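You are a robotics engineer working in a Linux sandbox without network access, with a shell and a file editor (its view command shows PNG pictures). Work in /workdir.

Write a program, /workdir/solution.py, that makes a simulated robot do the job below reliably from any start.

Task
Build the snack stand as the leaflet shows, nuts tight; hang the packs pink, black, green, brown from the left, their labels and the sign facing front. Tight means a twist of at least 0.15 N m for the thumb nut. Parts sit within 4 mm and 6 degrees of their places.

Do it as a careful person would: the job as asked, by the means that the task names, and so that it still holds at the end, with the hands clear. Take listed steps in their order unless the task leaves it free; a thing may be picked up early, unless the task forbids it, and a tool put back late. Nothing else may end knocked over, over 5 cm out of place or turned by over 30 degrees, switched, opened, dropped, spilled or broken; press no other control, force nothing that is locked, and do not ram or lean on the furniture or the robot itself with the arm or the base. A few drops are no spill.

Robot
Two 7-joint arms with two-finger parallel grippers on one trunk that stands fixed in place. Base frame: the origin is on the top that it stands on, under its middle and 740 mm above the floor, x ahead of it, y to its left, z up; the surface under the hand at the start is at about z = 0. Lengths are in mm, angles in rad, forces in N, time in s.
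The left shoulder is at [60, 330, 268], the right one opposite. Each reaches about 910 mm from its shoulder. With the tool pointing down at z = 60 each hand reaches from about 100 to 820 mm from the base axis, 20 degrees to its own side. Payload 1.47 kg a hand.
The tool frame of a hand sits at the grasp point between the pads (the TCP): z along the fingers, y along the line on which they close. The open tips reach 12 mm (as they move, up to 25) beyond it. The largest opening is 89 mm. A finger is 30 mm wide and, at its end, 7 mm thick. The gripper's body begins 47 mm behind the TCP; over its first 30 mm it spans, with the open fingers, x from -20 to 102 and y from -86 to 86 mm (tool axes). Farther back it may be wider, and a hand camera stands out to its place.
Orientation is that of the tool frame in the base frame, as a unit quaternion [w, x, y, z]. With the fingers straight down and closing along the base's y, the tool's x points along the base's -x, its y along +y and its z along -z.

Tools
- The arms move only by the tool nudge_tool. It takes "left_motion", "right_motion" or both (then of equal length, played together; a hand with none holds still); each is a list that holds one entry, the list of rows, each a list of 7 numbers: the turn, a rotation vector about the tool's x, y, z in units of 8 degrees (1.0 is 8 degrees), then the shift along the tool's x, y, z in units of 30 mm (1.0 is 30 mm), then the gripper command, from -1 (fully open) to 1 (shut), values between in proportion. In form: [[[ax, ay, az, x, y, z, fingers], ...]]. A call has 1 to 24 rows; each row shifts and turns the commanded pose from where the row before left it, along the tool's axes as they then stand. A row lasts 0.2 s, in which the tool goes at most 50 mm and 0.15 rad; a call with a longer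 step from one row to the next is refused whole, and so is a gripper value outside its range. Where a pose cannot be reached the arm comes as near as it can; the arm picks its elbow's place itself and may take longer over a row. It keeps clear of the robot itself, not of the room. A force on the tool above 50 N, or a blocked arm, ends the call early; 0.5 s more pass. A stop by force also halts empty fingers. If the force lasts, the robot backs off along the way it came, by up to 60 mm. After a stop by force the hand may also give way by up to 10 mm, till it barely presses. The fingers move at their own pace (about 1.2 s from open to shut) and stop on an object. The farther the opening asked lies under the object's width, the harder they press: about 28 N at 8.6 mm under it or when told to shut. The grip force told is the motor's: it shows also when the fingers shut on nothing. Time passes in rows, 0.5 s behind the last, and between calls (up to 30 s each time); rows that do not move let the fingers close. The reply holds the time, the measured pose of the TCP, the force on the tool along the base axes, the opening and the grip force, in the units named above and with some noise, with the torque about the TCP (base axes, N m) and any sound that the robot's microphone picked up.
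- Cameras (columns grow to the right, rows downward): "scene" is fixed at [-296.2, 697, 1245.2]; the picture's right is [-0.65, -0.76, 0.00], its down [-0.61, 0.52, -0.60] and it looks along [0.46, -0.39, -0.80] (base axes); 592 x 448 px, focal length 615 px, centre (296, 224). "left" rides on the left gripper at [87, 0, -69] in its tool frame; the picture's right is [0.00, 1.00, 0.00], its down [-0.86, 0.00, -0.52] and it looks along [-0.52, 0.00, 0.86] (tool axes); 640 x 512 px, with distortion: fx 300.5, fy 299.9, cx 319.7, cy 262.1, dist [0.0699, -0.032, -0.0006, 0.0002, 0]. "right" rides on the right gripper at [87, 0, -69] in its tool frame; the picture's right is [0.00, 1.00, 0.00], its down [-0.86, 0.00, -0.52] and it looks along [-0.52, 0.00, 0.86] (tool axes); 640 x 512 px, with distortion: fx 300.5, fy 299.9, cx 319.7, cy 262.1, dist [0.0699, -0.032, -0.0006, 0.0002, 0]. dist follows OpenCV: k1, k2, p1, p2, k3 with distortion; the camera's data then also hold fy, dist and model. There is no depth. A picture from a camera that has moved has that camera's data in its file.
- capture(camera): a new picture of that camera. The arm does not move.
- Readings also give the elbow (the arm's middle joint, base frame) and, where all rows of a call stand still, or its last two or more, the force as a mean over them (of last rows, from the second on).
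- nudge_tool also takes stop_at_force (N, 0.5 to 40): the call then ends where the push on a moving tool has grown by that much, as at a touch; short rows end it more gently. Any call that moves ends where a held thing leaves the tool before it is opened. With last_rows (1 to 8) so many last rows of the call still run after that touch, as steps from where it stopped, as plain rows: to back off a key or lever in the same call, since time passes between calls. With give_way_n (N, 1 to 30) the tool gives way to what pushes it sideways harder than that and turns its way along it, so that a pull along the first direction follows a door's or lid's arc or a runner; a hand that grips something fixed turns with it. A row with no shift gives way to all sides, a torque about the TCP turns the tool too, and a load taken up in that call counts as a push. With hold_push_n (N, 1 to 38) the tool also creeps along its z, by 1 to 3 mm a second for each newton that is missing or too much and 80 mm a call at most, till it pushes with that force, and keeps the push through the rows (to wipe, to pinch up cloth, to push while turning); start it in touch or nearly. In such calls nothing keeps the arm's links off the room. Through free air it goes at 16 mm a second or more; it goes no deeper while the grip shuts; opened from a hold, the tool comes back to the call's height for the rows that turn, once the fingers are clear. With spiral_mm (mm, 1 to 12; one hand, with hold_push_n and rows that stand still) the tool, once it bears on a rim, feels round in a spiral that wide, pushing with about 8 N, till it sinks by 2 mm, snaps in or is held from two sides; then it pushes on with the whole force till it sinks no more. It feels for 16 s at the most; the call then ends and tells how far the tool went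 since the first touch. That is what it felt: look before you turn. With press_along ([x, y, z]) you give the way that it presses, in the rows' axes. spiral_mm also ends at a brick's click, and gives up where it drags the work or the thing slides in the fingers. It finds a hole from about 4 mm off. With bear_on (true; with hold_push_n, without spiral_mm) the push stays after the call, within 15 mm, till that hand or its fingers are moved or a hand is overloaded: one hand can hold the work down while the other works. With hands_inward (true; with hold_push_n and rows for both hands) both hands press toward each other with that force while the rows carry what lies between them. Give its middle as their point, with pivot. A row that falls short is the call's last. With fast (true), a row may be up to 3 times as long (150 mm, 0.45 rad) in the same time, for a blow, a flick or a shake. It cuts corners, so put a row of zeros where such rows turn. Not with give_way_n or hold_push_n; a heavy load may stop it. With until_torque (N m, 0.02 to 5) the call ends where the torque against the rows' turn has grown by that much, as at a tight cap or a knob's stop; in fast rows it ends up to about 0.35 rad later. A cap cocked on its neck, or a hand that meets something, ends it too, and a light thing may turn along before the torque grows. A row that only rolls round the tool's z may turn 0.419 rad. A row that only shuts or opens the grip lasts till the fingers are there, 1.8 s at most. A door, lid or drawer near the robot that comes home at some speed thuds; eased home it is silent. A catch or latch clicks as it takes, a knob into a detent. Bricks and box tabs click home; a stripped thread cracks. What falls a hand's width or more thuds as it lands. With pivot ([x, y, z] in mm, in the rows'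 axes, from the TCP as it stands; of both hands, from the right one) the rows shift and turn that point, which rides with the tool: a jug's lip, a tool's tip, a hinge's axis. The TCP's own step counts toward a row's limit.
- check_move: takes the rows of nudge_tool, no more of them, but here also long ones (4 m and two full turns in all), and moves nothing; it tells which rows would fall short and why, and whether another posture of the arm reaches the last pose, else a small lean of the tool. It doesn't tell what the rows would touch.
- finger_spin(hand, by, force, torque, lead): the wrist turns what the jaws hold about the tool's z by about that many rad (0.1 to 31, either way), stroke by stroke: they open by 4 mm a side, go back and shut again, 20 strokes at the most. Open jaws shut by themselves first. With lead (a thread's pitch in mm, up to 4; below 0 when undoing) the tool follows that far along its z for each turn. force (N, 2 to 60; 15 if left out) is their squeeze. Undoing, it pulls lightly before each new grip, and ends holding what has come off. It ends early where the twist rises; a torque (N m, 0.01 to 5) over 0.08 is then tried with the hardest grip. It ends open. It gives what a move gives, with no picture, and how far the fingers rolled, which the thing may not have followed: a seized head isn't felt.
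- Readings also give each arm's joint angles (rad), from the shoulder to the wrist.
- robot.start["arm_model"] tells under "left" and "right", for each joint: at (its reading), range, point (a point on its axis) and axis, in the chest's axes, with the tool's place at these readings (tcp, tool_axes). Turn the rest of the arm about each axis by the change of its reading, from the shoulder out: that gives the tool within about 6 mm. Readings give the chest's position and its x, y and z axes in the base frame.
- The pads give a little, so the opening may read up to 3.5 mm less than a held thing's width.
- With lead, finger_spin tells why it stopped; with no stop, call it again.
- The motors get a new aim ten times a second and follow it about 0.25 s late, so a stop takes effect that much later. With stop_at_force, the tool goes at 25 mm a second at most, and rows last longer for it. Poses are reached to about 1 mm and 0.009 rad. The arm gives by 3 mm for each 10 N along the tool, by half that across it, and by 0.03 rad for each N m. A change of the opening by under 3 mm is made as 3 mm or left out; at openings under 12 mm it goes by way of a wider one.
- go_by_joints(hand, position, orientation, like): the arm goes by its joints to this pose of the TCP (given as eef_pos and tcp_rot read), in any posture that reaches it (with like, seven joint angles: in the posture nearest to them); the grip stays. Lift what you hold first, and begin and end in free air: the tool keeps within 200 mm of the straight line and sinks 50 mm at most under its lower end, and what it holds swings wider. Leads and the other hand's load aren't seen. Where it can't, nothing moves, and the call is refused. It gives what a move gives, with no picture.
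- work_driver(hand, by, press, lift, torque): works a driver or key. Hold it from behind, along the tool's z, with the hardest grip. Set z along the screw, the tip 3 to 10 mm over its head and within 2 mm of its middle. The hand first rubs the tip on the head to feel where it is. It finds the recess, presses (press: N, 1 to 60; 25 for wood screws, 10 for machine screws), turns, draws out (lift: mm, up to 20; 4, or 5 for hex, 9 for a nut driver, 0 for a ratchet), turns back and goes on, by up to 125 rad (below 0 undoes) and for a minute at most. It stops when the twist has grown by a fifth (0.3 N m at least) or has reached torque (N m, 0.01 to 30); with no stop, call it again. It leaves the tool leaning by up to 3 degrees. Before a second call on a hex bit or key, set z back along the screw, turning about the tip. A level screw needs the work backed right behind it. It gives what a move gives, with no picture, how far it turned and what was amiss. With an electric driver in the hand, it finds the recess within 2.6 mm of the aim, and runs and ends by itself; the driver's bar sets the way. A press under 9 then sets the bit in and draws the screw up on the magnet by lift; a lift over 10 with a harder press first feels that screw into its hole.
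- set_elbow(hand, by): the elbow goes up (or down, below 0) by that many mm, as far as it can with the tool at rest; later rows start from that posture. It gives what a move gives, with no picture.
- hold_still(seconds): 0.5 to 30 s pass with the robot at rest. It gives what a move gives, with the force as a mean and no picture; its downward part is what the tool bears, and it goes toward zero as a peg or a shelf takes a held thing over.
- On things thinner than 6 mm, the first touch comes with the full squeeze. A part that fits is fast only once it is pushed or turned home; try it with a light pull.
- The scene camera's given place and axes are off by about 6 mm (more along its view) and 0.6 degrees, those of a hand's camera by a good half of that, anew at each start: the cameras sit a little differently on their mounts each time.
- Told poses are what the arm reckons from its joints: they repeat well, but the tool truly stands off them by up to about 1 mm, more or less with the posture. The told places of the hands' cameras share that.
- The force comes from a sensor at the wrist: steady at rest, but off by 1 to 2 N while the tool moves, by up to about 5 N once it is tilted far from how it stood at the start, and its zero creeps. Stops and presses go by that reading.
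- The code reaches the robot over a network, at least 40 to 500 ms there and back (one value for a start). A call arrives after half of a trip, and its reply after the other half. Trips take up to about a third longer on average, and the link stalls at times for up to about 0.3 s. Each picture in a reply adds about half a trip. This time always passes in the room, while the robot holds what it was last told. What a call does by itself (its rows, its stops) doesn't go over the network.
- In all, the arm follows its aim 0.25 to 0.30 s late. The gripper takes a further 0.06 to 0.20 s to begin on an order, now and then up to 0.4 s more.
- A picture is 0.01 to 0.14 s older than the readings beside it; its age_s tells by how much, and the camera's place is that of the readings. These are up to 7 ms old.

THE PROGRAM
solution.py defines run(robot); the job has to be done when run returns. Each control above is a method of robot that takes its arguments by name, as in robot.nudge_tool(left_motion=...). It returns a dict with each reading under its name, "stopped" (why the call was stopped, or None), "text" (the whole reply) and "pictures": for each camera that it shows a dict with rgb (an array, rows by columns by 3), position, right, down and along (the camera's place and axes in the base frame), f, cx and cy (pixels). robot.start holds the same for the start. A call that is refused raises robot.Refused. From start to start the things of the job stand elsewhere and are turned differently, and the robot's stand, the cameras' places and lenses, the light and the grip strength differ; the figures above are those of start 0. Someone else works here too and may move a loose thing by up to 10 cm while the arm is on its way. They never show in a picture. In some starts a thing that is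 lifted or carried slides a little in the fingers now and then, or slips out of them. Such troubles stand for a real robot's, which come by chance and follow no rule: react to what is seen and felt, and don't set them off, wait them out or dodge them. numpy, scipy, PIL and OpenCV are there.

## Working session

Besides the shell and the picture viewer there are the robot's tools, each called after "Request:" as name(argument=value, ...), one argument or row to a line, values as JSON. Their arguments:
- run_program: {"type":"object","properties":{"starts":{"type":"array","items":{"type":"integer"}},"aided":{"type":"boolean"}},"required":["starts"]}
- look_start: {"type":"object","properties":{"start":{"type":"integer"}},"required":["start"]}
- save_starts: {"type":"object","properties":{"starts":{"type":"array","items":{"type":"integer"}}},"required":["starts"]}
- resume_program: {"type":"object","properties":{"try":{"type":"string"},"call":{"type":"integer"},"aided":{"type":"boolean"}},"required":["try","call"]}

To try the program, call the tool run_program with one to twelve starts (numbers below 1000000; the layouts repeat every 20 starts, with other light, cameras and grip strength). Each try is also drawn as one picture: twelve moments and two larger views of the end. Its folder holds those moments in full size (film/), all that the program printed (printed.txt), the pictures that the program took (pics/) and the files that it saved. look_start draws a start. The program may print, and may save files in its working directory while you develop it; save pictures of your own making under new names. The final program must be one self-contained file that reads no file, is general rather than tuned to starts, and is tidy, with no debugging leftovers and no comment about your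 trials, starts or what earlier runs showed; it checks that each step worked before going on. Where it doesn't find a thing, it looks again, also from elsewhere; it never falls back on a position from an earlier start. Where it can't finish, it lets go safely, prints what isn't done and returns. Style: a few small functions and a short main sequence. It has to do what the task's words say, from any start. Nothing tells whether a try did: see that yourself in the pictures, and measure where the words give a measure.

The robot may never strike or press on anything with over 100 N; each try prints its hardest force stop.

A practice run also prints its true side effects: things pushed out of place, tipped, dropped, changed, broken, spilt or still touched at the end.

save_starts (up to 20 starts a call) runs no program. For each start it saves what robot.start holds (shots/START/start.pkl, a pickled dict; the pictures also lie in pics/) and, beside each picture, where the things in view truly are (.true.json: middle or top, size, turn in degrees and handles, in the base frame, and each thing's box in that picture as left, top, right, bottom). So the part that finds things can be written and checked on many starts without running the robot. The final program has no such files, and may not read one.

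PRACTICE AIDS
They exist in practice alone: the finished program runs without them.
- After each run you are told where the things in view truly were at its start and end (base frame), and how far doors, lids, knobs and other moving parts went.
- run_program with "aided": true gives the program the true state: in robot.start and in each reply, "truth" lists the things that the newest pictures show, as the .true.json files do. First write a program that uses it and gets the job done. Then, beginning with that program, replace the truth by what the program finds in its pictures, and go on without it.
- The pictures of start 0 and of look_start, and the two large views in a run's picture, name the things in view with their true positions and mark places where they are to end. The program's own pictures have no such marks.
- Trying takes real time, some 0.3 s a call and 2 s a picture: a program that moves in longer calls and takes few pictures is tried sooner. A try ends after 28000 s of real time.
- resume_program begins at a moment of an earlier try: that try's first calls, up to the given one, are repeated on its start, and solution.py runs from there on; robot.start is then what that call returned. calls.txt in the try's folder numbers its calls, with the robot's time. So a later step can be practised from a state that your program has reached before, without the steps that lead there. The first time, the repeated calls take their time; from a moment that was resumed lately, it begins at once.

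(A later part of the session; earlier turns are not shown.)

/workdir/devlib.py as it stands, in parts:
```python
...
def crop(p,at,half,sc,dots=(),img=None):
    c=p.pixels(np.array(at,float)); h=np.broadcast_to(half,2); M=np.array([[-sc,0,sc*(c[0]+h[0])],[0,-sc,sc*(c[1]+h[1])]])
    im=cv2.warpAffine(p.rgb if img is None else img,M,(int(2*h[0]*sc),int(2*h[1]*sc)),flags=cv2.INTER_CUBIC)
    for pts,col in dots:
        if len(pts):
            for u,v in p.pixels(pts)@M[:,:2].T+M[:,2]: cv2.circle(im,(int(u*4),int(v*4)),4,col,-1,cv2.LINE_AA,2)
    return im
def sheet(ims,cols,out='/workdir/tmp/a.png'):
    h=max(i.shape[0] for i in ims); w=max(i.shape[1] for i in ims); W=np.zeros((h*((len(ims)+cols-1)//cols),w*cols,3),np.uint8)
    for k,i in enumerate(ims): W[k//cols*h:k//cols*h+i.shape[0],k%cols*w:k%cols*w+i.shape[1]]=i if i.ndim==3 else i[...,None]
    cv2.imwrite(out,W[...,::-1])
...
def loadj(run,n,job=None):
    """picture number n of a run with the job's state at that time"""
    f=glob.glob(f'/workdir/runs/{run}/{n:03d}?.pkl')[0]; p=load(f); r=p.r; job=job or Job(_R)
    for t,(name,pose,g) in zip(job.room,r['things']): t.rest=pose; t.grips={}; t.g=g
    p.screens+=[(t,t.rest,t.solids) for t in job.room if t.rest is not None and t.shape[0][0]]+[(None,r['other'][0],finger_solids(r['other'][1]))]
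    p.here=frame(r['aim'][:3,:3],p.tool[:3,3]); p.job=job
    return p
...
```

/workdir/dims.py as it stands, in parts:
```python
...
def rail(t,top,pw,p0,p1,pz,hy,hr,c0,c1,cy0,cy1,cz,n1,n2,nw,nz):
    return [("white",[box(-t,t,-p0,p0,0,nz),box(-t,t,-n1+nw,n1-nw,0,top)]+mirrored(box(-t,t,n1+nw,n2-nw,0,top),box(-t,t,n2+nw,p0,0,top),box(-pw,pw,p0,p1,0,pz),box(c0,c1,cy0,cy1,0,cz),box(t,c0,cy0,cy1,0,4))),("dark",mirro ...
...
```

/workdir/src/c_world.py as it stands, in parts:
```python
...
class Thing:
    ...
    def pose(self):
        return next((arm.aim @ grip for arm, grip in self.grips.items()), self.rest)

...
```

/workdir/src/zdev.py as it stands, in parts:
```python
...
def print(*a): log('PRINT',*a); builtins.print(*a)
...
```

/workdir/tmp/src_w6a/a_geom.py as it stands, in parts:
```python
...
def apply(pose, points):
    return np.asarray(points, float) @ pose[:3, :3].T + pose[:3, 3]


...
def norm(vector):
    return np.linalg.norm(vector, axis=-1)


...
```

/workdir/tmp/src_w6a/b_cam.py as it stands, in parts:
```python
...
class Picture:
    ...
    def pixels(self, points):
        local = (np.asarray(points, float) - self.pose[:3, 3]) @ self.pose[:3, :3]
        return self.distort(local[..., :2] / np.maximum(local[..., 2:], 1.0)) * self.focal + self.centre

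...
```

```bash
cd /workdir && W=175 ./lg 032_start152 "step 15" 90 | grep -v go_by; ls runs/032_start152 | tail -40
```

```text
-- step 15 set_sign
 #483 l nudge1 t1142.7 p[160.2 330.2 600.2] y-119.7 z[-0.002 -0.001] w13.9/0 F[0.2 0. -0.3] M[0.02 0.01 -0.01] 
 #489 r nudge1 t1150.5 p[160.5 -329.7 599.9] y119.8 z[0.001 0.002] w13.9/0 F[0.5 -0.4 0.3] M[0.08 0.1 -0.01] 
 #494 picture 494l
 * sign check [492.5 -7.8 4.9] y-1.9 z[-0.039 -0.034] 0.71 [1.409 6.371 -0.208 0.178 -0.599 -0.531]
 #495 picture 495r
 * sign check [490.2 -7.7 4.9] y-1.8 z[-0.03 -0.034] 0.86 [-2.297 -0.054 0.072 0.005 0.499 0.075]
 #496 l nudge5 t1160.0 p[491.8 84.8 129.5] y-91.6 z[0.039 0.032] w13.9/0 F[0.1 0. -0.1] M[0.01 0. -0.01] saf6 
 #496 r nudge5 t1160.0 p[484.5 -105.3 123.4] y88.6 z[0.03 0.032] w13.9/0 F[0.6 -0.2 0.7] M[0.03 0.11 0.] saf6 
 #497 l nudge9 t1162.4 p[491.5 83.9 104.] y-91.6 z[0.039 0.032] w13.9/0 F[0.2 -0.1 -0.2] M[0.03 0.02 -0.01] saf6 
 #497 r nudge9 t1162.4 p[484.4 -105.7 97.5] y88.6 z[0.03 0.032] w13.9/0 F[0.4 -0.3 0.8] M[0.06 0.08 0.] saf6 
 #498 l nudge1 t1163.9 p[491.6 83.9 104.2] y-91.7 z[0.039 0.032] w3.6/26 F[0.2 0. -0.1] M[0.07 0. -0.09] 
 #498 r nudge1 t1163.9 p[484.6 -105.6 97.6] y88.2 z[0.033 0.032] w3.6/25 F[0.9 -0.1 0.7] M[0. 0.03 0.05] 
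 #499 l nudge8 t1166.2 p[491.7 83.6 136.9] y-91.7 z[0.039 0.032] w3.6/26 F[-0.2 -0.2 -0.6] M[0.08 0.04 -0.14] 
 #499 r nudge8 t1166.2 p[484.3 -105.8 130.2] y88.2 z[0.032 0.031] w3.6/25 F[0.8 -0.4 0.2] M[0. 0.06 0.04] 
 #500 l nudge9 t1168.7 p[491. 83.7 315.1] y-91.9 z[0.036 0.038] w3.6/25 F[-0.5 -1.3 -0.5] M[0.18 0.08 -0.02] 
 #500 r nudge9 t1168.7 p[484.1 -105.7 308.3] y88.3 z[0.029 0.034] w3.6/25 F[1.4 0.9 0.] M[-0.09 0.06 -0.15] 
 #501 l nudge1 t1169.5 p[491.2 83.5 315.6] y-91.9 z[0.037 0.033] w3.6/25 F[-0.3 -1. 0.2] M[0.1 0.09 -0.03] 
 #501 r nudge1 t1169.5 p[484.3 -105.8 309.2] y88.4 z[0.03 0.029] w3.6/25 F[1.2 0.5 -0.7] M[-0.16 0.06 -0.11] 
 #502 l nudge6 t1171.4 p[379. 86.1 312.5] y-89.9 z[-0. 0.003] w3.6/25 F[0.1 -1.7 1.3] M[0.02 0.05 -0.04] 
 #502 r nudge6 t1171.4 p[378.9 -103.8 312.3] y90.2 z[-0.008 -0.] w3.6/25 F[0.5 1.3 -1.2] M[-0.25 0.03 0.] 
 #503 picture 503l
 * sign in hand [378.8 -8.6 217.2] y0.0 z[0.002 0.015] 0.84 [1.77 -0.048 0.11 0.113 -0.705 0.141]
 * rail check [323.6 -8. 177.9] y0.1 z[-0.006 0.003] 0.8 [-3.954 0.74 0.056 0.002 -0.38 -0.08]
 #504 picture 504r
 * sign in hand [377.7 -9.3 214.6] y0.3 z[0.006 0.03] 0.79 [-2.434 0.177 -1.641 0.175 1.554 -0.009]
 * rail check [322.6 -9.1 177.8] y0.4 z[-0.007 0.002] 0.74 [-0.923 -1.131 -0.075 0.01 -0.018 0.262]
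 * rims [343.676 153.091 207.851] [344.358 -169.293 207.851] 322.39
 #505 l nudge2 t1173.2 p[343.2 84.7 310.9] y-90.0 z[-0.001 -0.013] w3.6/26 F[-0.5 -1.5 0.9] M[-0.01 0.02 -0.04] 
 #505 r nudge2 t1173.2 p[342.7 -105.2 313.7] y90.2 z[-0.004 -0.016] w3.6/26 F[1. 1.2 -1.1] M[-0.17 0.07 -0.09] 
 #506 l nudge14 t1176.7 p[343.6 84.1 297.4] y-89.9 z[-0.001 -0.013] w3.6/26 F[-0.4 -0.6 0.4] M[0.02 -0.03 -0.01] saf3.5 
 #506 r nudge14 t1176.7 p[343.3 -106. 299.7] y90.3 z[-0.006 -0.014] w3.6/26 F[0.5 -0.1 -0.6] M[-0.06 0.05 -0.04] saf3.5 
 * enter -2.04
 #507 l nudge1 t1177.5 p[343.7 86.9 299.] y-90.0 z[-0.001 -0.013] w3.6/25 F[-0.4 -1.9 0.5] M[0.09 -0.01 -0.02] 
 #507 r nudge1 t1177.5 p[343. -102.8 301.5] y90.2 z[-0.006 -0.014] w3.6/26 F[0.1 1.1 -0.4] M[-0.05 -0.04 -0.07] 
 #508 l nudge11 t1180.4 p[343.5 86.8 288.8] y-89.8 z[-0.001 -0.01] w3.6/25 F[0.2 -0.2 1.] M[0.11 0.02 0.01] saf3.5 
 #508 r nudge11 t1180.4 p[343. -103. 290.6] y90.3 z[-0.006 -0.011] w3.6/26 F[0.1 -0.2 -0.1] M[0.01 0.01 -0.04] saf3.5 
 * enter -1.57
 #509 l nudge20 t1183.3 p[344.2 86.2 287.] y-89.9 z[0.003 0.008] w3.6/25 F[-0.2 -1.2 1.] M[0.17 0.03 0.02] saf8 stopped in row 11 (left hand): F
 #509 r nudge20 t1183.3 p[343.8 -103.9 284.6] y90.3 z[-0.007 0.01] w3.6/26 F[1. 1. 0.8] M[0.21 0.02 -0.01] saf8 stopped in row 11 (left hand): F
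 * home 10.81
PRINT sign: the sign doesn't go home
 #510 l nudge12 t1186.4 p[343.6 86.6 330.6] y-89.8 z[0.001 0.004] w3.6/25 F[0.3 -0.7 -2.1] M[0.09 0.03 -0.02] saf12 
 #510 r nudge12 t1186.4 p[343.8 -103.3 329.2] y90.3 z[-0.008 0.003] w3.6/25 F[0.1 0.2 1.6] M[0.29 0.04 0.04] saf12 
 #511 l nudge1 t1187.2 p[343.6 86.6 330.6] y-89.8 z[0.001 0.004] w3.6/25 F[0.4 -0.1 -2.1] M[0.1 0.05 0.] 
 #511 r nudge1 t1187.2 p[343.8 -103.3 329.1] y90.3 z[-0.007 0.004] w3.6/26 F[0. -0.4 1.7] M[0.27 0.02 0.03] 
 #512 l nudge2 t1188.5 p[373.2 84.2 311.] y-89.5 z[0.004 0.024] w3.6/25 F[-0.1 -1.7 -1.9] M[0.25 -0.02 -0.05] 
 #512 r nudge2 t1188.5 p[374.2 -105.7 306.] y90.6 z[-0.002 0.024] w3.6/25 F[0.5 1.2 1.8] M[0.15 0.09 0.05] 
 #513 picture 513l
 * sign in hand [374. -7.9 214.4] y0.4 z[-0.002 0.001] 0.86 [1.224 -0.038 0.04 0.251 0.087 -0.09]
 * rail check [323.4 -8.1 177.9] y0.1 z[-0.01 0.002] 0.82 [0.779 1.007 0.016 -0.001 -0.188 -0.254]
 #514 picture 514r
 * sign in hand [373. -8.8 210.9] y0.7 z[-0.001 0.018] 0.81 [-1.291 0.035 -1.52 -0.103 0.435 -0.094]
 * rail check [322.3 -9.4 177.9] y0.4 z[-0.008 0.002] 0.75 [-1.162 -1.223 0.017 -0. 0.115 0.263]
 * rims [343.397 152.968 207.971] [343.993 -169.279 207.971] 322.25
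 #515 l nudge2 t1190.2 p[343.3 83.4 308.3] y-89.8 z[0.004 -0.004] w3.6/25 F[0. -1.6 -1.7] M[0.15 0.08 -0.04] 
 #515 r nudge2 t1190.2 p[343. -106.7 308.1] y90.3 z[0. -0.003] w3.6/26 F[0.7 1.3 1.5] M[0.12 0.03 -0.05] 
 #516 l nudge13 t1193.7 p[343.6 82.9 297.9] y-89.9 z[0.006 -0.008] w3.6/25 F[-0.2 -0.4 0.] M[-0.04 0.05 -0.04] saf3.5 stopped in row 13 (right hand): F
 #516 r nudge13 t1193.7 p[343.3 -107. 298.5] y90.3 z[-0.001 -0.007] w3.6/25 F[1. 0.2 1.4] M[0. 0.06 -0.04] saf3.5 stopped in row 13 (right hand): F
 * enter -1.72
 #517 l nudge1 t1194.5 p[343.3 85.5 299.6] y-89.9 z[0.006 -0.008] w3.6/25 F[-0.5 -0.9 -0.1] M[-0.01 0.04 -0.06] 
 #517 r nudge1 t1194.5 p[342.9 -104.5 300.3] y90.2 z[-0.001 -0.007] w3.6/25 F[0.9 0.6 0.3] M[0. 0.03 -0.07] 
 #518 l nudge11 t1197.4 p[343.3 86.1 288.9] y-89.9 z[0.006 -0.008] w3.6/26 F[-0.4 -1. -0.1] M[0. 0.04 -0.07] saf3.5 
 #518 r nudge11 t1197.4 p[342.9 -103.9 289.3] y90.2 z[-0.001 -0.007] w3.6/26 F[0.8 0.7 0.4] M[0.02 0.03 -0.04] saf3.5 
 * enter -1.65
 #519 l nudge20 t1200.5 p[342.8 84.7 286.2] y-90.0 z[0.006 0.02] w3.6/25 F[-0.4 -1.4 1.1] M[0.17 0.04 0.01] saf8 stopped in row 12 (left hand): F
 #519 r nudge20 t1200.5 p[342.9 -105.6 280.8] y90.2 z[-0.006 0.023] w3.6/26 F[1.5 1.6 0.6] M[0.24 0.05 -0.01] saf8 stopped in row 12 (left hand): F
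 * home 9.64
PRINT sign: the sign doesn't go home
 #520 l nudge12 t1203.6 p[342.6 84.7 329.7] y-89.8 z[0.003 0.014] w3.6/26 F[0.3 -3.9 -1.5] M[0.02 0.02 0.01] saf12 
 #520 r nudge12 t1203.6 p[342.9 -105.2 325.7] y90.3 z[-0.006 0.017] w3.6/26 F[-0.2 3.3 0.9] M[0.23 -0.02 0.01] saf12 
 #521 l nudge1 t1204.5 p[342.6 84.5 329.9] y-89.8 z[0.003 0.014] w3.6/25 F[0.4 -3.4 -1.5] M[0.01 0.05 0.02] 
 #521 r nudge1 t1204.5 p[342.6 -105.3 326.] y90.2 z[-0.004 0.016] w3.6/25 F[0.1 2.8 1.2] M[0.3 0.03 0.] 
 #522 l nudge2 t1205.6 p[372.8 82.7 311.4] y-89.7 z[0.011 0.031] w3.6/25 F[-0.3 -2.9 -1.9] M[0.07 0.03 -0.11] 
 #522 r nudge2 t1205.6 p[373.4 -107.4 304.4] y90.5 z[0.006 0.034] w3.6/25 F[0.9 2.5 2.] M[0.26 0.07 0.] 
476l.png
494l.pkl
494l.png
495r.pkl
495r.png
503l.pkl
503l.png
504r.pkl
504r.png
513l.pkl
513l.png
514r.pkl
514r.png
523l.pkl
523l.png
524r.pkl
524r.png
calls.txt
film
film.png
log.txt
pics
printed.txt
solution.py
state_s0.pkl
state_s1.pkl
state_s10.pkl
state_s11.pkl
state_s12.pkl
state_s13.pkl
state_s14.pkl
state_s15.pkl
state_s2.pkl
state_s3.pkl
state_s4.pkl
state_s5.pkl
state_s6.pkl
state_s7.pkl
state_s8.pkl
state_s9.pkl
```

```bash
cd /workdir && grep -n "sign " runs/032_start152/log.txt | head -20; cat > tmp/t1.py <<'E'
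from devlib import *
for n in (494,495,503,504,513,514,523):
    p=loadj('032_start152',n)
    for t in p.r['truth']:
        if any(k in t['name'] for k in('sign','rail','base')): print(n,t['name'],t['centre'],t.get('size'),t['yaw'],t.get('tilt'))
ims=[]
for n in (503,504):
    p=loadj('032_start152',n); ims.append(p.rgb[::-1,::-1])
sheet(ims,2)
E
./py tmp/t1.py
```

```text
26:    * sign spot 1 [490.9 -14.1   4.9] y-1.3 z[-0.028 -0.031] 0.66
671:    * sign check [492.5  -7.8   4.9] y-1.9 z[-0.039 -0.034] 0.71 [ 1.409  6.371 -0.208  0.178 -0.599 -0.531]
673:    * sign check [490.2  -7.7   4.9] y-1.8 z[-0.03  -0.034] 0.86 [-2.297 -0.054  0.072  0.005  0.499  0.075]
689:    * sign in hand [378.8  -8.6 217.2] y0.0 z[0.002 0.015] 0.84 [ 1.77  -0.048  0.11   0.113 -0.705  0.141]
692:    * sign in hand [377.7  -9.3 214.6] y0.3 z[0.006 0.03 ] 0.79 [-2.434  0.177 -1.641  0.175  1.554 -0.009]
708:PRINT sign: the sign doesn't go home
716:    * sign in hand [374.   -7.9 214.4] y0.4 z[-0.002  0.001] 0.86 [ 1.224 -0.038  0.04   0.251  0.087 -0.09 ]
719:    * sign in hand [373.   -8.8 210.9] y0.7 z[-0.001  0.018] 0.81 [-1.291  0.035 -1.52  -0.103  0.435 -0.094]
735:PRINT sign: the sign doesn't go home
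743:    * sign in hand [374.1  -8.7 214.5] y0.3 z[-0.011 -0.005] 0.84 [ 0.154 -0.043 -0.255 -0.166  0.414  0.109]
746:    * sign in hand [372.8  -9.9 210.5] y0.7 z[-0.008  0.017] 0.83 [-0.548 -0.026 -1.084  0.063  0.233 -0.077]
800:<run_path>.Failed: the sign could not be fitted
494 stand base [306.0, -8.0, 18.0] [430.0, 110.0, 36.0] -90.0 0
494 notched rail [330.0, -9.0, 193.0] [412.0, 40.0, 30.0] -90.0 1
494 stand sign [491.0, -8.0, 50.0] [322.0, 4.0, 90.0] -92.0 2
494 rail rest [455.0, -7.0, 13.0] [360.0, 115.0, 25.0] -92.0 0
495 stand base [306.0, -8.0, 18.0] [430.0, 110.0, 36.0] -90.0 0
495 notched rail [330.0, -9.0, 193.0] [412.0, 40.0, 30.0] -90.0 1
495 stand sign [491.0, -8.0, 50.0] [322.0, 4.0, 90.0] -92.0 2
495 rail rest [455.0, -7.0, 13.0] [360.0, 115.0, 25.0] -92.0 0
503 stand base [306.0, -8.0, 18.0] [430.0, 110.0, 36.0] -90.0 0
503 notched rail [330.0, -9.0, 193.0] [412.0, 40.0, 30.0] -90.0 1
503 stand sign [379.0, -8.0, 261.0] [322.0, 4.0, 90.0] -90.0 2
503 rail rest [454.0, -7.0, 13.0] [360.0, 115.0, 25.0] -92.0 0
504 stand base [306.0, -8.0, 18.0] [430.0, 110.0, 36.0] -90.0 0
504 notched rail [330.0, -9.0, 193.0] [412.0, 40.0, 30.0] -90.0 1
504 stand sign [379.0, -8.0, 261.0] [322.0, 4.0, 90.0] -90.0 2
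504 rail rest [454.0, -7.0, 13.0] [360.0, 115.0, 25.0] -92.0 0
513 stand base [306.0, -8.0, 18.0] [430.0, 110.0, 36.0] -90.0 0
513 notched rail [329.0, -9.0, 193.0] [412.0, 40.0, 30.0] -90.0 1
513 stand sign [374.0, -8.0, 257.0] [322.0, 4.0, 90.0] -89.0 0
513 rail rest [454.0, -7.0, 13.0] [360.0, 115.0, 25.0] -92.0 0
514 stand base [306.0, -8.0, 18.0] [430.0, 110.0, 36.0] -90.0 0
514 notched rail [329.0, -9.0, 193.0] [412.0, 40.0, 30.0] -90.0 1
514 stand sign [374.0, -8.0, 257.0] [322.0, 4.0, 90.0] -89.0 0
514 rail rest [454.0, -7.0, 13.0] [360.0, 115.0, 25.0] -92.0 0
523 stand base [306.0, -8.0, 18.0] [430.0, 110.0, 36.0] -90.0 0
523 notched rail [329.0, -9.0, 193.0] [412.0, 40.0, 30.0] -90.0 1
523 stand sign [374.0, -9.0, 257.0] [322.0, 4.0, 90.0] -90.0 1
523 rail rest [454.0, -7.0, 13.0] [360.0, 115.0, 25.0] -92.0 0
```

View /workdir/tmp/a.png

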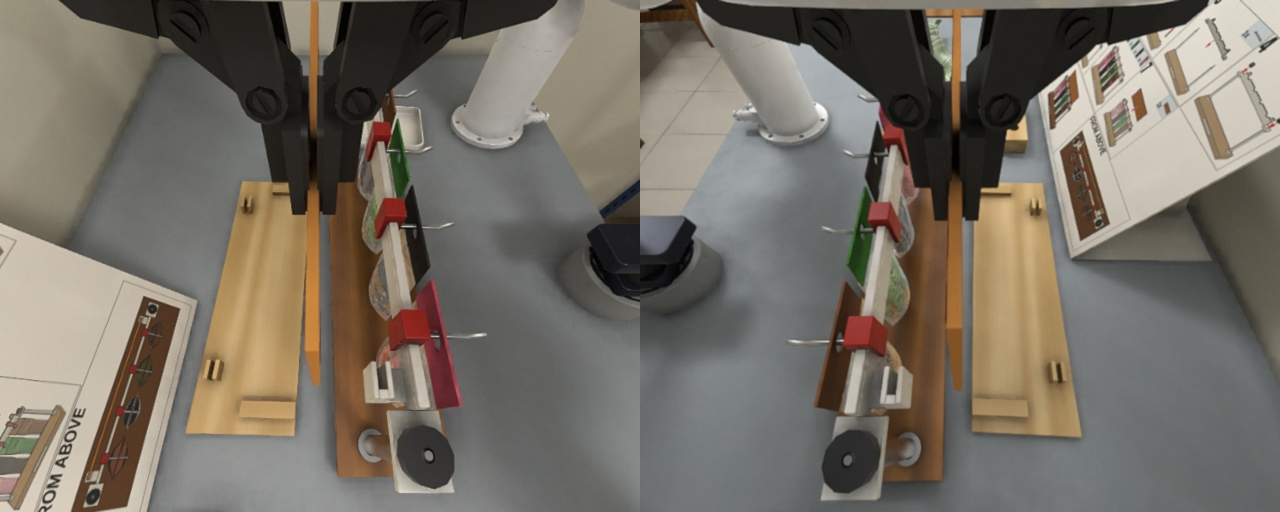

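```bash
cd /workdir && cat > tmp/t1.py <<'E'
from devlib import *
ims=[]
import re
run='032_start152'
for f in sorted(glob.glob(f'runs/{run}/*[lr].pkl')):
    n=int(os.path.basename(f)[:3]); p=loadj(run,n); R=p.job.rail.rest
    if R is None: continue
    for s in (1,-1):
        c=apply(R,(20,157*s,15)); px=p.pixels(c); d=norm(c-p.pose[:3,3]); e=apply(inv(R),p.pose[:3,3])-(20,157*s,15)
        if (np.abs(px-(320,256))<(290,226)).all() and d<260 and (c-p.pose[:3,3])@p.pose[:3,2]>0:
            print(n,s,d.round(),e.round())
E
./py tmp/t1.py | tr '\n' ';'; cat shots/0/pics/000_scene.true.json | head -c 1500
```

```text
83 1 144.0 [-22.  25. 140.];84 -1 143.0 [-19. -23. 140.];92 1 102.0 [-22.  24.  96.];93 -1 100.0 [-20. -24.  95.];101 1 159.0 [-23.  24. 156.];102 -1 156.0 [-20. -25. 152.];120 1 131.0 [ -5. -43. 123.];125 1 155.0 [ -1. -69. 139.];145 -1 177.0 [-26. -75. 158.];150 -1 202.0 [-30. -98. 174.];153 1 187.0 [-55. 113. 138.];191 1 198.0 [-54. 114. 152.];195 -1 177.0 [  15. -111.  137.];230 -1 188.0 [  16. -110.  151.];251 1 146.0 [-21.  33. 141.];264 1 167.0 [-21.  61. 155.];284 1 226.0 [ -19. -175.  142.];291 1 256.0 [ -20. -204.  154.];309 -1 227.0 [-22. 176. 142.];316 -1 255.0 [-21. 201. 155.];334 -1 146.0 [-18. -34. 141.];341 -1 168.0 [-19. -59. 156.];365 1 229.0 [124.  91. 169.];373 1 229.0 [124.  92. 170.];406 1 209.0 [123.   7. 169.];468 -1 241.0 [148.  89. 169.];476 -1 241.0 [148.  89. 169.];503 1 194.0 [ 30.  24. 190.];504 -1 193.0 [ 39. -24. 188.];513 1 193.0 [ 30.  21. 190.];514 -1 185.0 [ 35. -27. 179.];523 1 194.0 [ 30.  19. 191.];524 -1 183.0 [ 34. -30. 177.];{"time_s": 0.0, "things": [{"name": "stand base", "centre": [226.0, -6.0, 18.0], "size": [430.0, 110.0, 36.0], "yaw": -98.0, "tilt": 0, "foot_top_z": [0.0, 36.0], "box": [294, 199, 463, 292]},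 {"name": "post", "centre": [417.0, 370.0, 101.0], "size": [16.0, 16.0, 193.0], "yaw": -93.0, "tilt": 0, "foot_top_z": [4.0, 197.0], "box": [196, 243, 212, 289]}, {"name": "post", "centre": [414.0, 306.0, 101.0], "size": [16.0, 16.0, 193.0], "yaw": -93.0, "tilt": 0, "foot_top_z": [4.0, 197.0], "box": [221, 228, 235, 274]}, {"name": "notched rail", "centre": [393.0, -31.0, 29.0], "size": [412.0, 40.0, 30.0], "yaw": -95.0, "tilt": 0, "foot_top_z": [14.0, 44.0], "box": [349, 167, 406, 200]}, {"name": "stand sign", "centre": [450.0, -36.0, 50.0], "size": [322.0, 4.0, 90.0], "yaw": -95.0, "tilt": 2, "foot_top_z": [5.0, 95.0], "box": [276, 146, 378, 209]}, {"name": "hook", "centre": [255.0, 378.0, 27.0], "size": [17.0, 60.0, 31.0], "yaw": -93.0, "tilt": 0, "foot_top_z": [11.0, 42.0], "box": [238, 321, 257, 346]}, {"name": "pink wafer hang pack", "centre": [325.0, -324.0, 77.0], "size": [76.0, 33.0, 145.0], "yaw": -85.0, "tilt": 0, "foot_top_z": [4.0, 149.0], "box": [428, 123, 455, 176]}, {"name": "hook", "centre": [340.0, 254.0, 30.0], "size": [17.0, 60.0, 31.0], "yaw": -175.0, "tilt": 90, "foot_top_z": [0.0, 60.0], "box": [261, 272, 276, 291]}, {"name": "spiral biscuit hang pack", "centre": [201.0, -335.0, 77.0], "size": [76.0, 33.0, 145.0], "yaw": -85.0, "tilt": 0, "foot_top_z": [4.0, 149.0]
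```

```bash
cd /workdir && cat > tmp/t1.py <<'E'
from devlib import *
ims=[]
run='032_start152'
for n,s in ((120,1),(125,1),(145,-1),(150,-1),(195,-1),(284,1),(309,-1),(92,1)):
    p=loadj(run,n); R=p.job.rail.pose if p.job.rail.rest is not None else None
    d=norm(apply(R,(20,157*s,15))-p.pose[:3,3])
    pts=apply(R,[(x,148*s,z) for x in (15.4,25.7) for z in (0,4,8,12,16,20,30)])
    half=26*300/d*1.1
    ims.append(crop(p,apply(R,(20,157*s,15)),half,190/half,[(pts,(255,0,0))]))
sheet(ims,4)
E
./py tmp/t1.py
```

```text
(no output)
```

View /workdir/tmp/a.png

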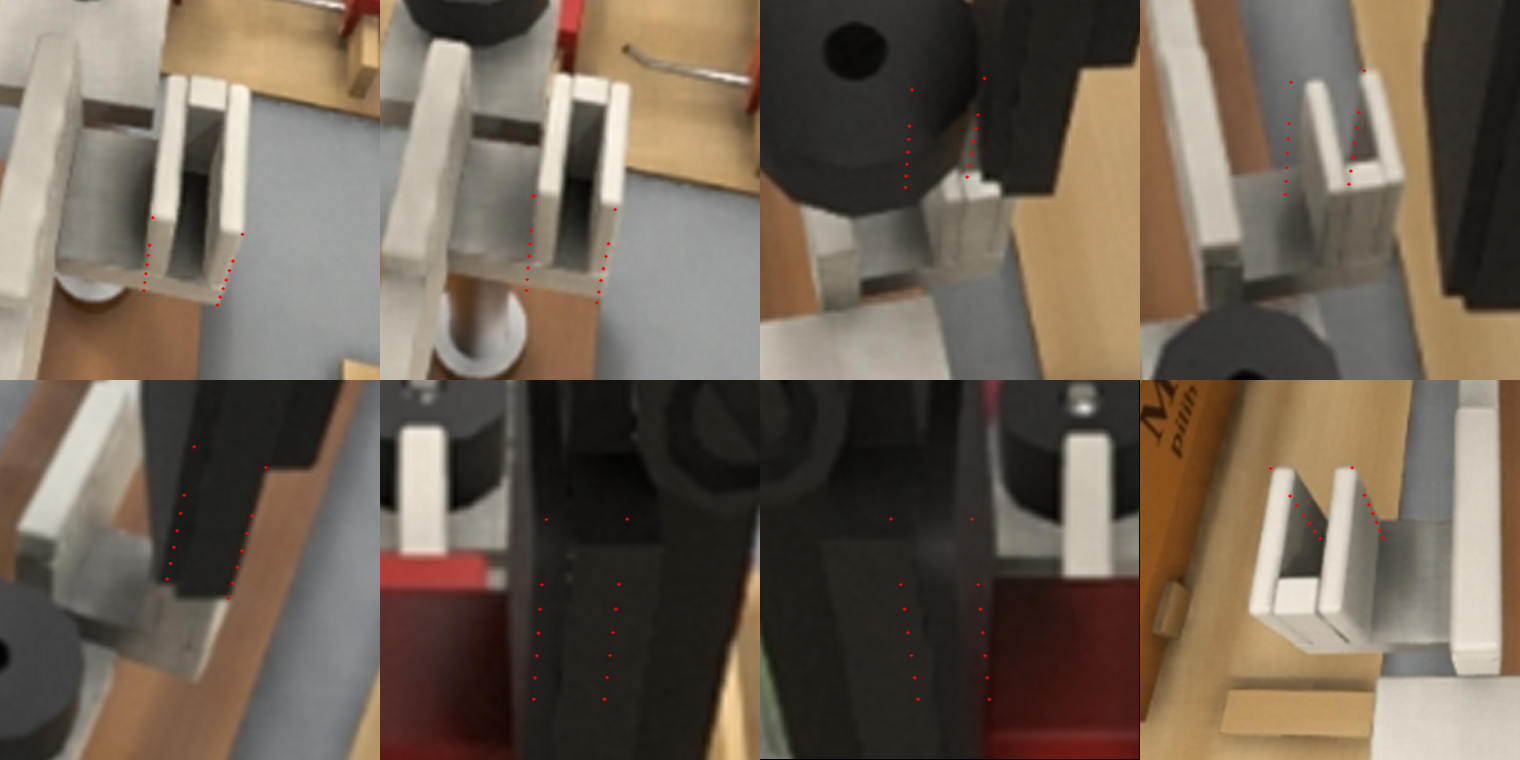

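```bash
cd /workdir && cat > tmp/t1.py <<'E'
from devlib import *
ims=[]
for run in ('032_start152','032_start142','032_start143'):
  k=0
  for f in sorted(glob.glob(f'runs/{run}/*[lr].pkl')):
    n=int(os.path.basename(f)[:3]); p=loadj(run,n); R=p.job.rail.rest
    if R is None or k>=2: continue
    for s in (1,-1):
        c=apply(R,(20,157*s,15)); px=p.pixels(c); d=norm(c-p.pose[:3,3]); e=apply(inv(R),p.pose[:3,3])-(20,157*s,15)
        if (np.abs(px-(320,256))<(290,226)).all() and d<160 and e[1]*s<-35:
            R,sc=fit(p.job.rail,R,[p],(2,2,2,1,2,1)); print(run,n,sc); k+=1
            pts=apply(R,[(x,148*s,z) for x in (6,10,14,20.5,25.7) for z in (0,4,8,10,12,16)])
            half=17*300/d
            ims.append(crop(p,apply(R,(15,148*s,12)),half,250/half,[(pts,(255,0,0))]))
sheet(ims,3)
E
./py tmp/t1.py
```

```text
032_start152 120 0.7282451735633999
032_start152 125 0.6757026573279525
032_start142 143 0.7996382598019385
032_start142 146 0.7996961592899383
```

View /workdir/tmp/a.png

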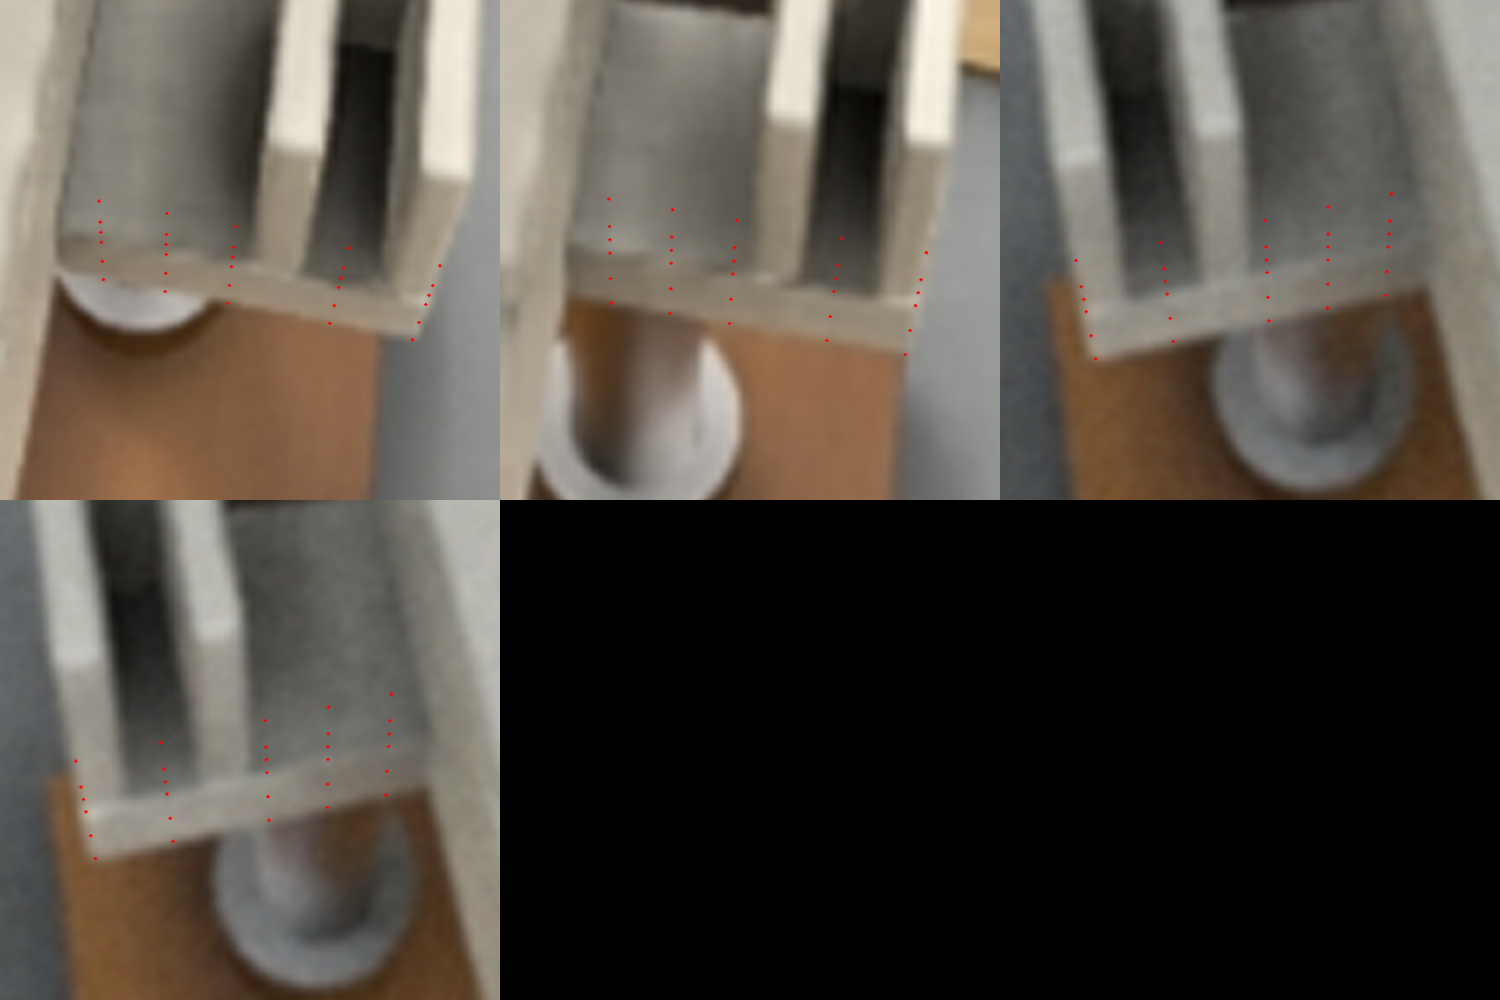

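```bash
cd /workdir
for s in 141 142 143 146 147 148 149 151 152 154; do echo "== $s"; grep -n -E "PRINT|REFUSED|left the tool|slip" runs/032_start$s/log.txt | cut -c1-200 | head -12; done
```

```text
== 141
== 142
234:PRINT thumb nut: the post is not where it was
240:PRINT thumb nut: the post is not where it was
742:PRINT sign: the sign doesn't go home
769:PRINT sign: the sign doesn't go home
797:PRINT sign: the sign doesn't go home
== 143
767:PRINT sign: the sign doesn't go home
815:PRINT sign: the sign doesn't go home
844:PRINT sign: the sign doesn't go home
== 146
192:PRINT thumb nut: the post is not where it was
199:PRINT thumb nut: the post is not where it was
206:PRINT thumb nut: the post is not where it was
== 147
175:   REFUSED go_by_joints [182. 398.  98.] [-1.87 -1.33  1.02  2.98  0.93  1.83 -0.17] it found no way there; nothing moved
177:   REFUSED go_by_joints [182. 398.  98.] [-1.87 -1.33  1.02  2.98  0.93  1.83 -0.17] it found no way there; nothing moved
179:   REFUSED go_by_joints [182. 398.  98.] [-1.87 -1.33  1.02  2.98  0.93  1.83 -0.17] it found no way there; nothing moved
180:   REFUSED go_by_joints [182. 398.  98.] [-1.89 -1.36  1.03  2.98  0.94  1.85 -0.19] it found no way there; nothing moved
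391:PRINT hook: the hook doesn't go in
437:PRINT hook: the hook doesn't go in
484:PRINT hook: the hook doesn't go in
== 148
179:   REFUSED go_by_joints [187. 158.  98.] [ 0.17 -1.12  0.93  3.02  0.9   1.19 -0.95] it found no way there; nothing moved
181:   REFUSED go_by_joints [187. 158.  98.] [ 0.17 -1.12  0.93  3.02  0.9   1.19 -0.95] it found no way there; nothing moved
183:   REFUSED go_by_joints [187. 158.  98.] [ 0.17 -1.12  0.93  3.02  0.9   1.19 -0.95] it found no way there; nothing moved
184:   REFUSED go_by_joints [182. 157. 113.] [ 0.3  -1.1   0.79  3.02  0.74  1.17 -1.06] it found no way there; nothing moved
185:   REFUSED go_by_joints [187. 158.  98.] [ 0.15 -1.14  0.95  3.01  0.92  1.22 -0.97] it found no way there; nothing moved
186:   REFUSED go_by_joints [182. 157. 114.] [ 0.29 -1.11  0.8   3.01  0.75  1.18 -1.07] it found no way there; nothing moved
213:   REFUSED go_by_joints [177. 237. 164.] [-0.53 -1.86  0.61  3.03  0.78  2.01  1.17] it found no way there; nothing moved
215:   REFUSED go_by_joints [177. 237. 164.] [-0.53 -1.86  0.61  3.03  0.78  2.01  1.17] it found no way there; nothing moved
216:   REFUSED go_by_joints [165. 209. 218.] [-0.19 -1.51  0.47  2.85  0.59  1.83  1.45] it found no way there; nothing moved
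218:   REFUSED go_by_joints [165. 209. 218.] [-0.19 -1.51  0.47  2.85  0.59  1.83  1.45] it found no way there; nothing moved
219:   REFUSED go_by_joints [177. 237. 164.] [-0.57 -1.88  0.61  3.02  0.79  2.05  1.14] it found no way there; nothing moved
220:   REFUSED go_by_joints [165. 214. 204.] [-0.3  -1.61  0.51  2.89  0.65  1.9   1.36] it found no way there; nothing moved
== 149
670:PRINT brown pack: there is no free way for the brown pack
672:PRINT brown pack: there is no free way for the brown pack
674:PRINT brown pack: there is no free way for the brown pack
== 151
204:   REFUSED go_by_joints [187. 219. 223.] [-0.32 -1.53  0.69  2.74  0.56  1.82 -1.67] it found no way there; nothing moved
205:   REFUSED go_by_joints [188. 222. 194.] [-0.25 -1.56  0.63  2.89  0.64  1.76 -0.1 ] it found no way there; nothing moved
207:   REFUSED go_by_joints [188. 222. 194.] [-0.25 -1.56  0.63  2.89  0.64  1.76 -0.1 ] it found no way there; nothing moved
209:   REFUSED go_by_joints [188. 222. 194.] [-0.25 -1.56  0.63  2.89  0.64  1.76 -0.1 ] it found no way there; nothing moved
211:   REFUSED go_by_joints [188. 222. 194.] [-0.25 -1.56  0.63  2.89  0.64  1.76 -0.1 ] it found no way there; nothing moved
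213:   REFUSED go_by_joints [188. 222. 194.] [-0.25 -1.56  0.63  2.89  0.64  1.76 -0.1 ] it found no way there; nothing moved
214:   REFUSED go_by_joints [187. 219. 223.] [-0.25 -1.47  0.68  2.75  0.53  1.78 -1.6 ] it found no way there; nothing moved
216:   REFUSED go_by_joints [187. 219. 223.] [-0.25 -1.47  0.68  2.75  0.53  1.78 -1.6 ] it found no way there; nothing moved
218:   REFUSED go_by_joints [187. 219. 223.] [-0.25 -1.47  0.68  2.75  0.53  1.78 -1.6 ] it found no way there; nothing moved
220:   REFUSED go_by_joints [187. 219. 223.] [-0.25 -1.47  0.68  2.75  0.53  1.78 -1.6 ] it found no way there; nothing moved
222:   REFUSED go_by_joints [187. 219. 223.] [-0.25 -1.47  0.68  2.75  0.53  1.78 -1.6 ] it found no way there; nothing moved
356:   REFUSED go_by_joints [246. 242.  98.] [-0.54 -1.48  1.11  2.98  1.09  1.56 -0.63] it found no way there; nothing moved
== 152
708:PRINT sign: the sign doesn't go home
735:PRINT sign: the sign doesn't go home
778:   REFUSED nudge_tool [] [] row 1 steps farther than a row can; nothing moved
779:PRINT sign: row 1 steps farther than a row can; nothing moved
780:   REFUSED nudge_tool [] [] row 1 steps farther than a row can; nothing moved
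781:PRINT sign: row 1 steps farther than a row can; nothing moved
782:   REFUSED nudge_tool [] [] row 1 steps farther than a row can; nothing moved
783:PRINT sign: row 1 steps farther than a row can; nothing moved
784:   REFUSED nudge_tool [] [] row 1 steps farther than a row can; nothing moved
785:PRINT sign: row 1 steps farther than a row can; nothing moved
== 154
133:PRINT rail: the rail is not where it was
247:PRINT rail: the rail is not where it was
295:PRINT rail: the left hand can't reach the rail
```

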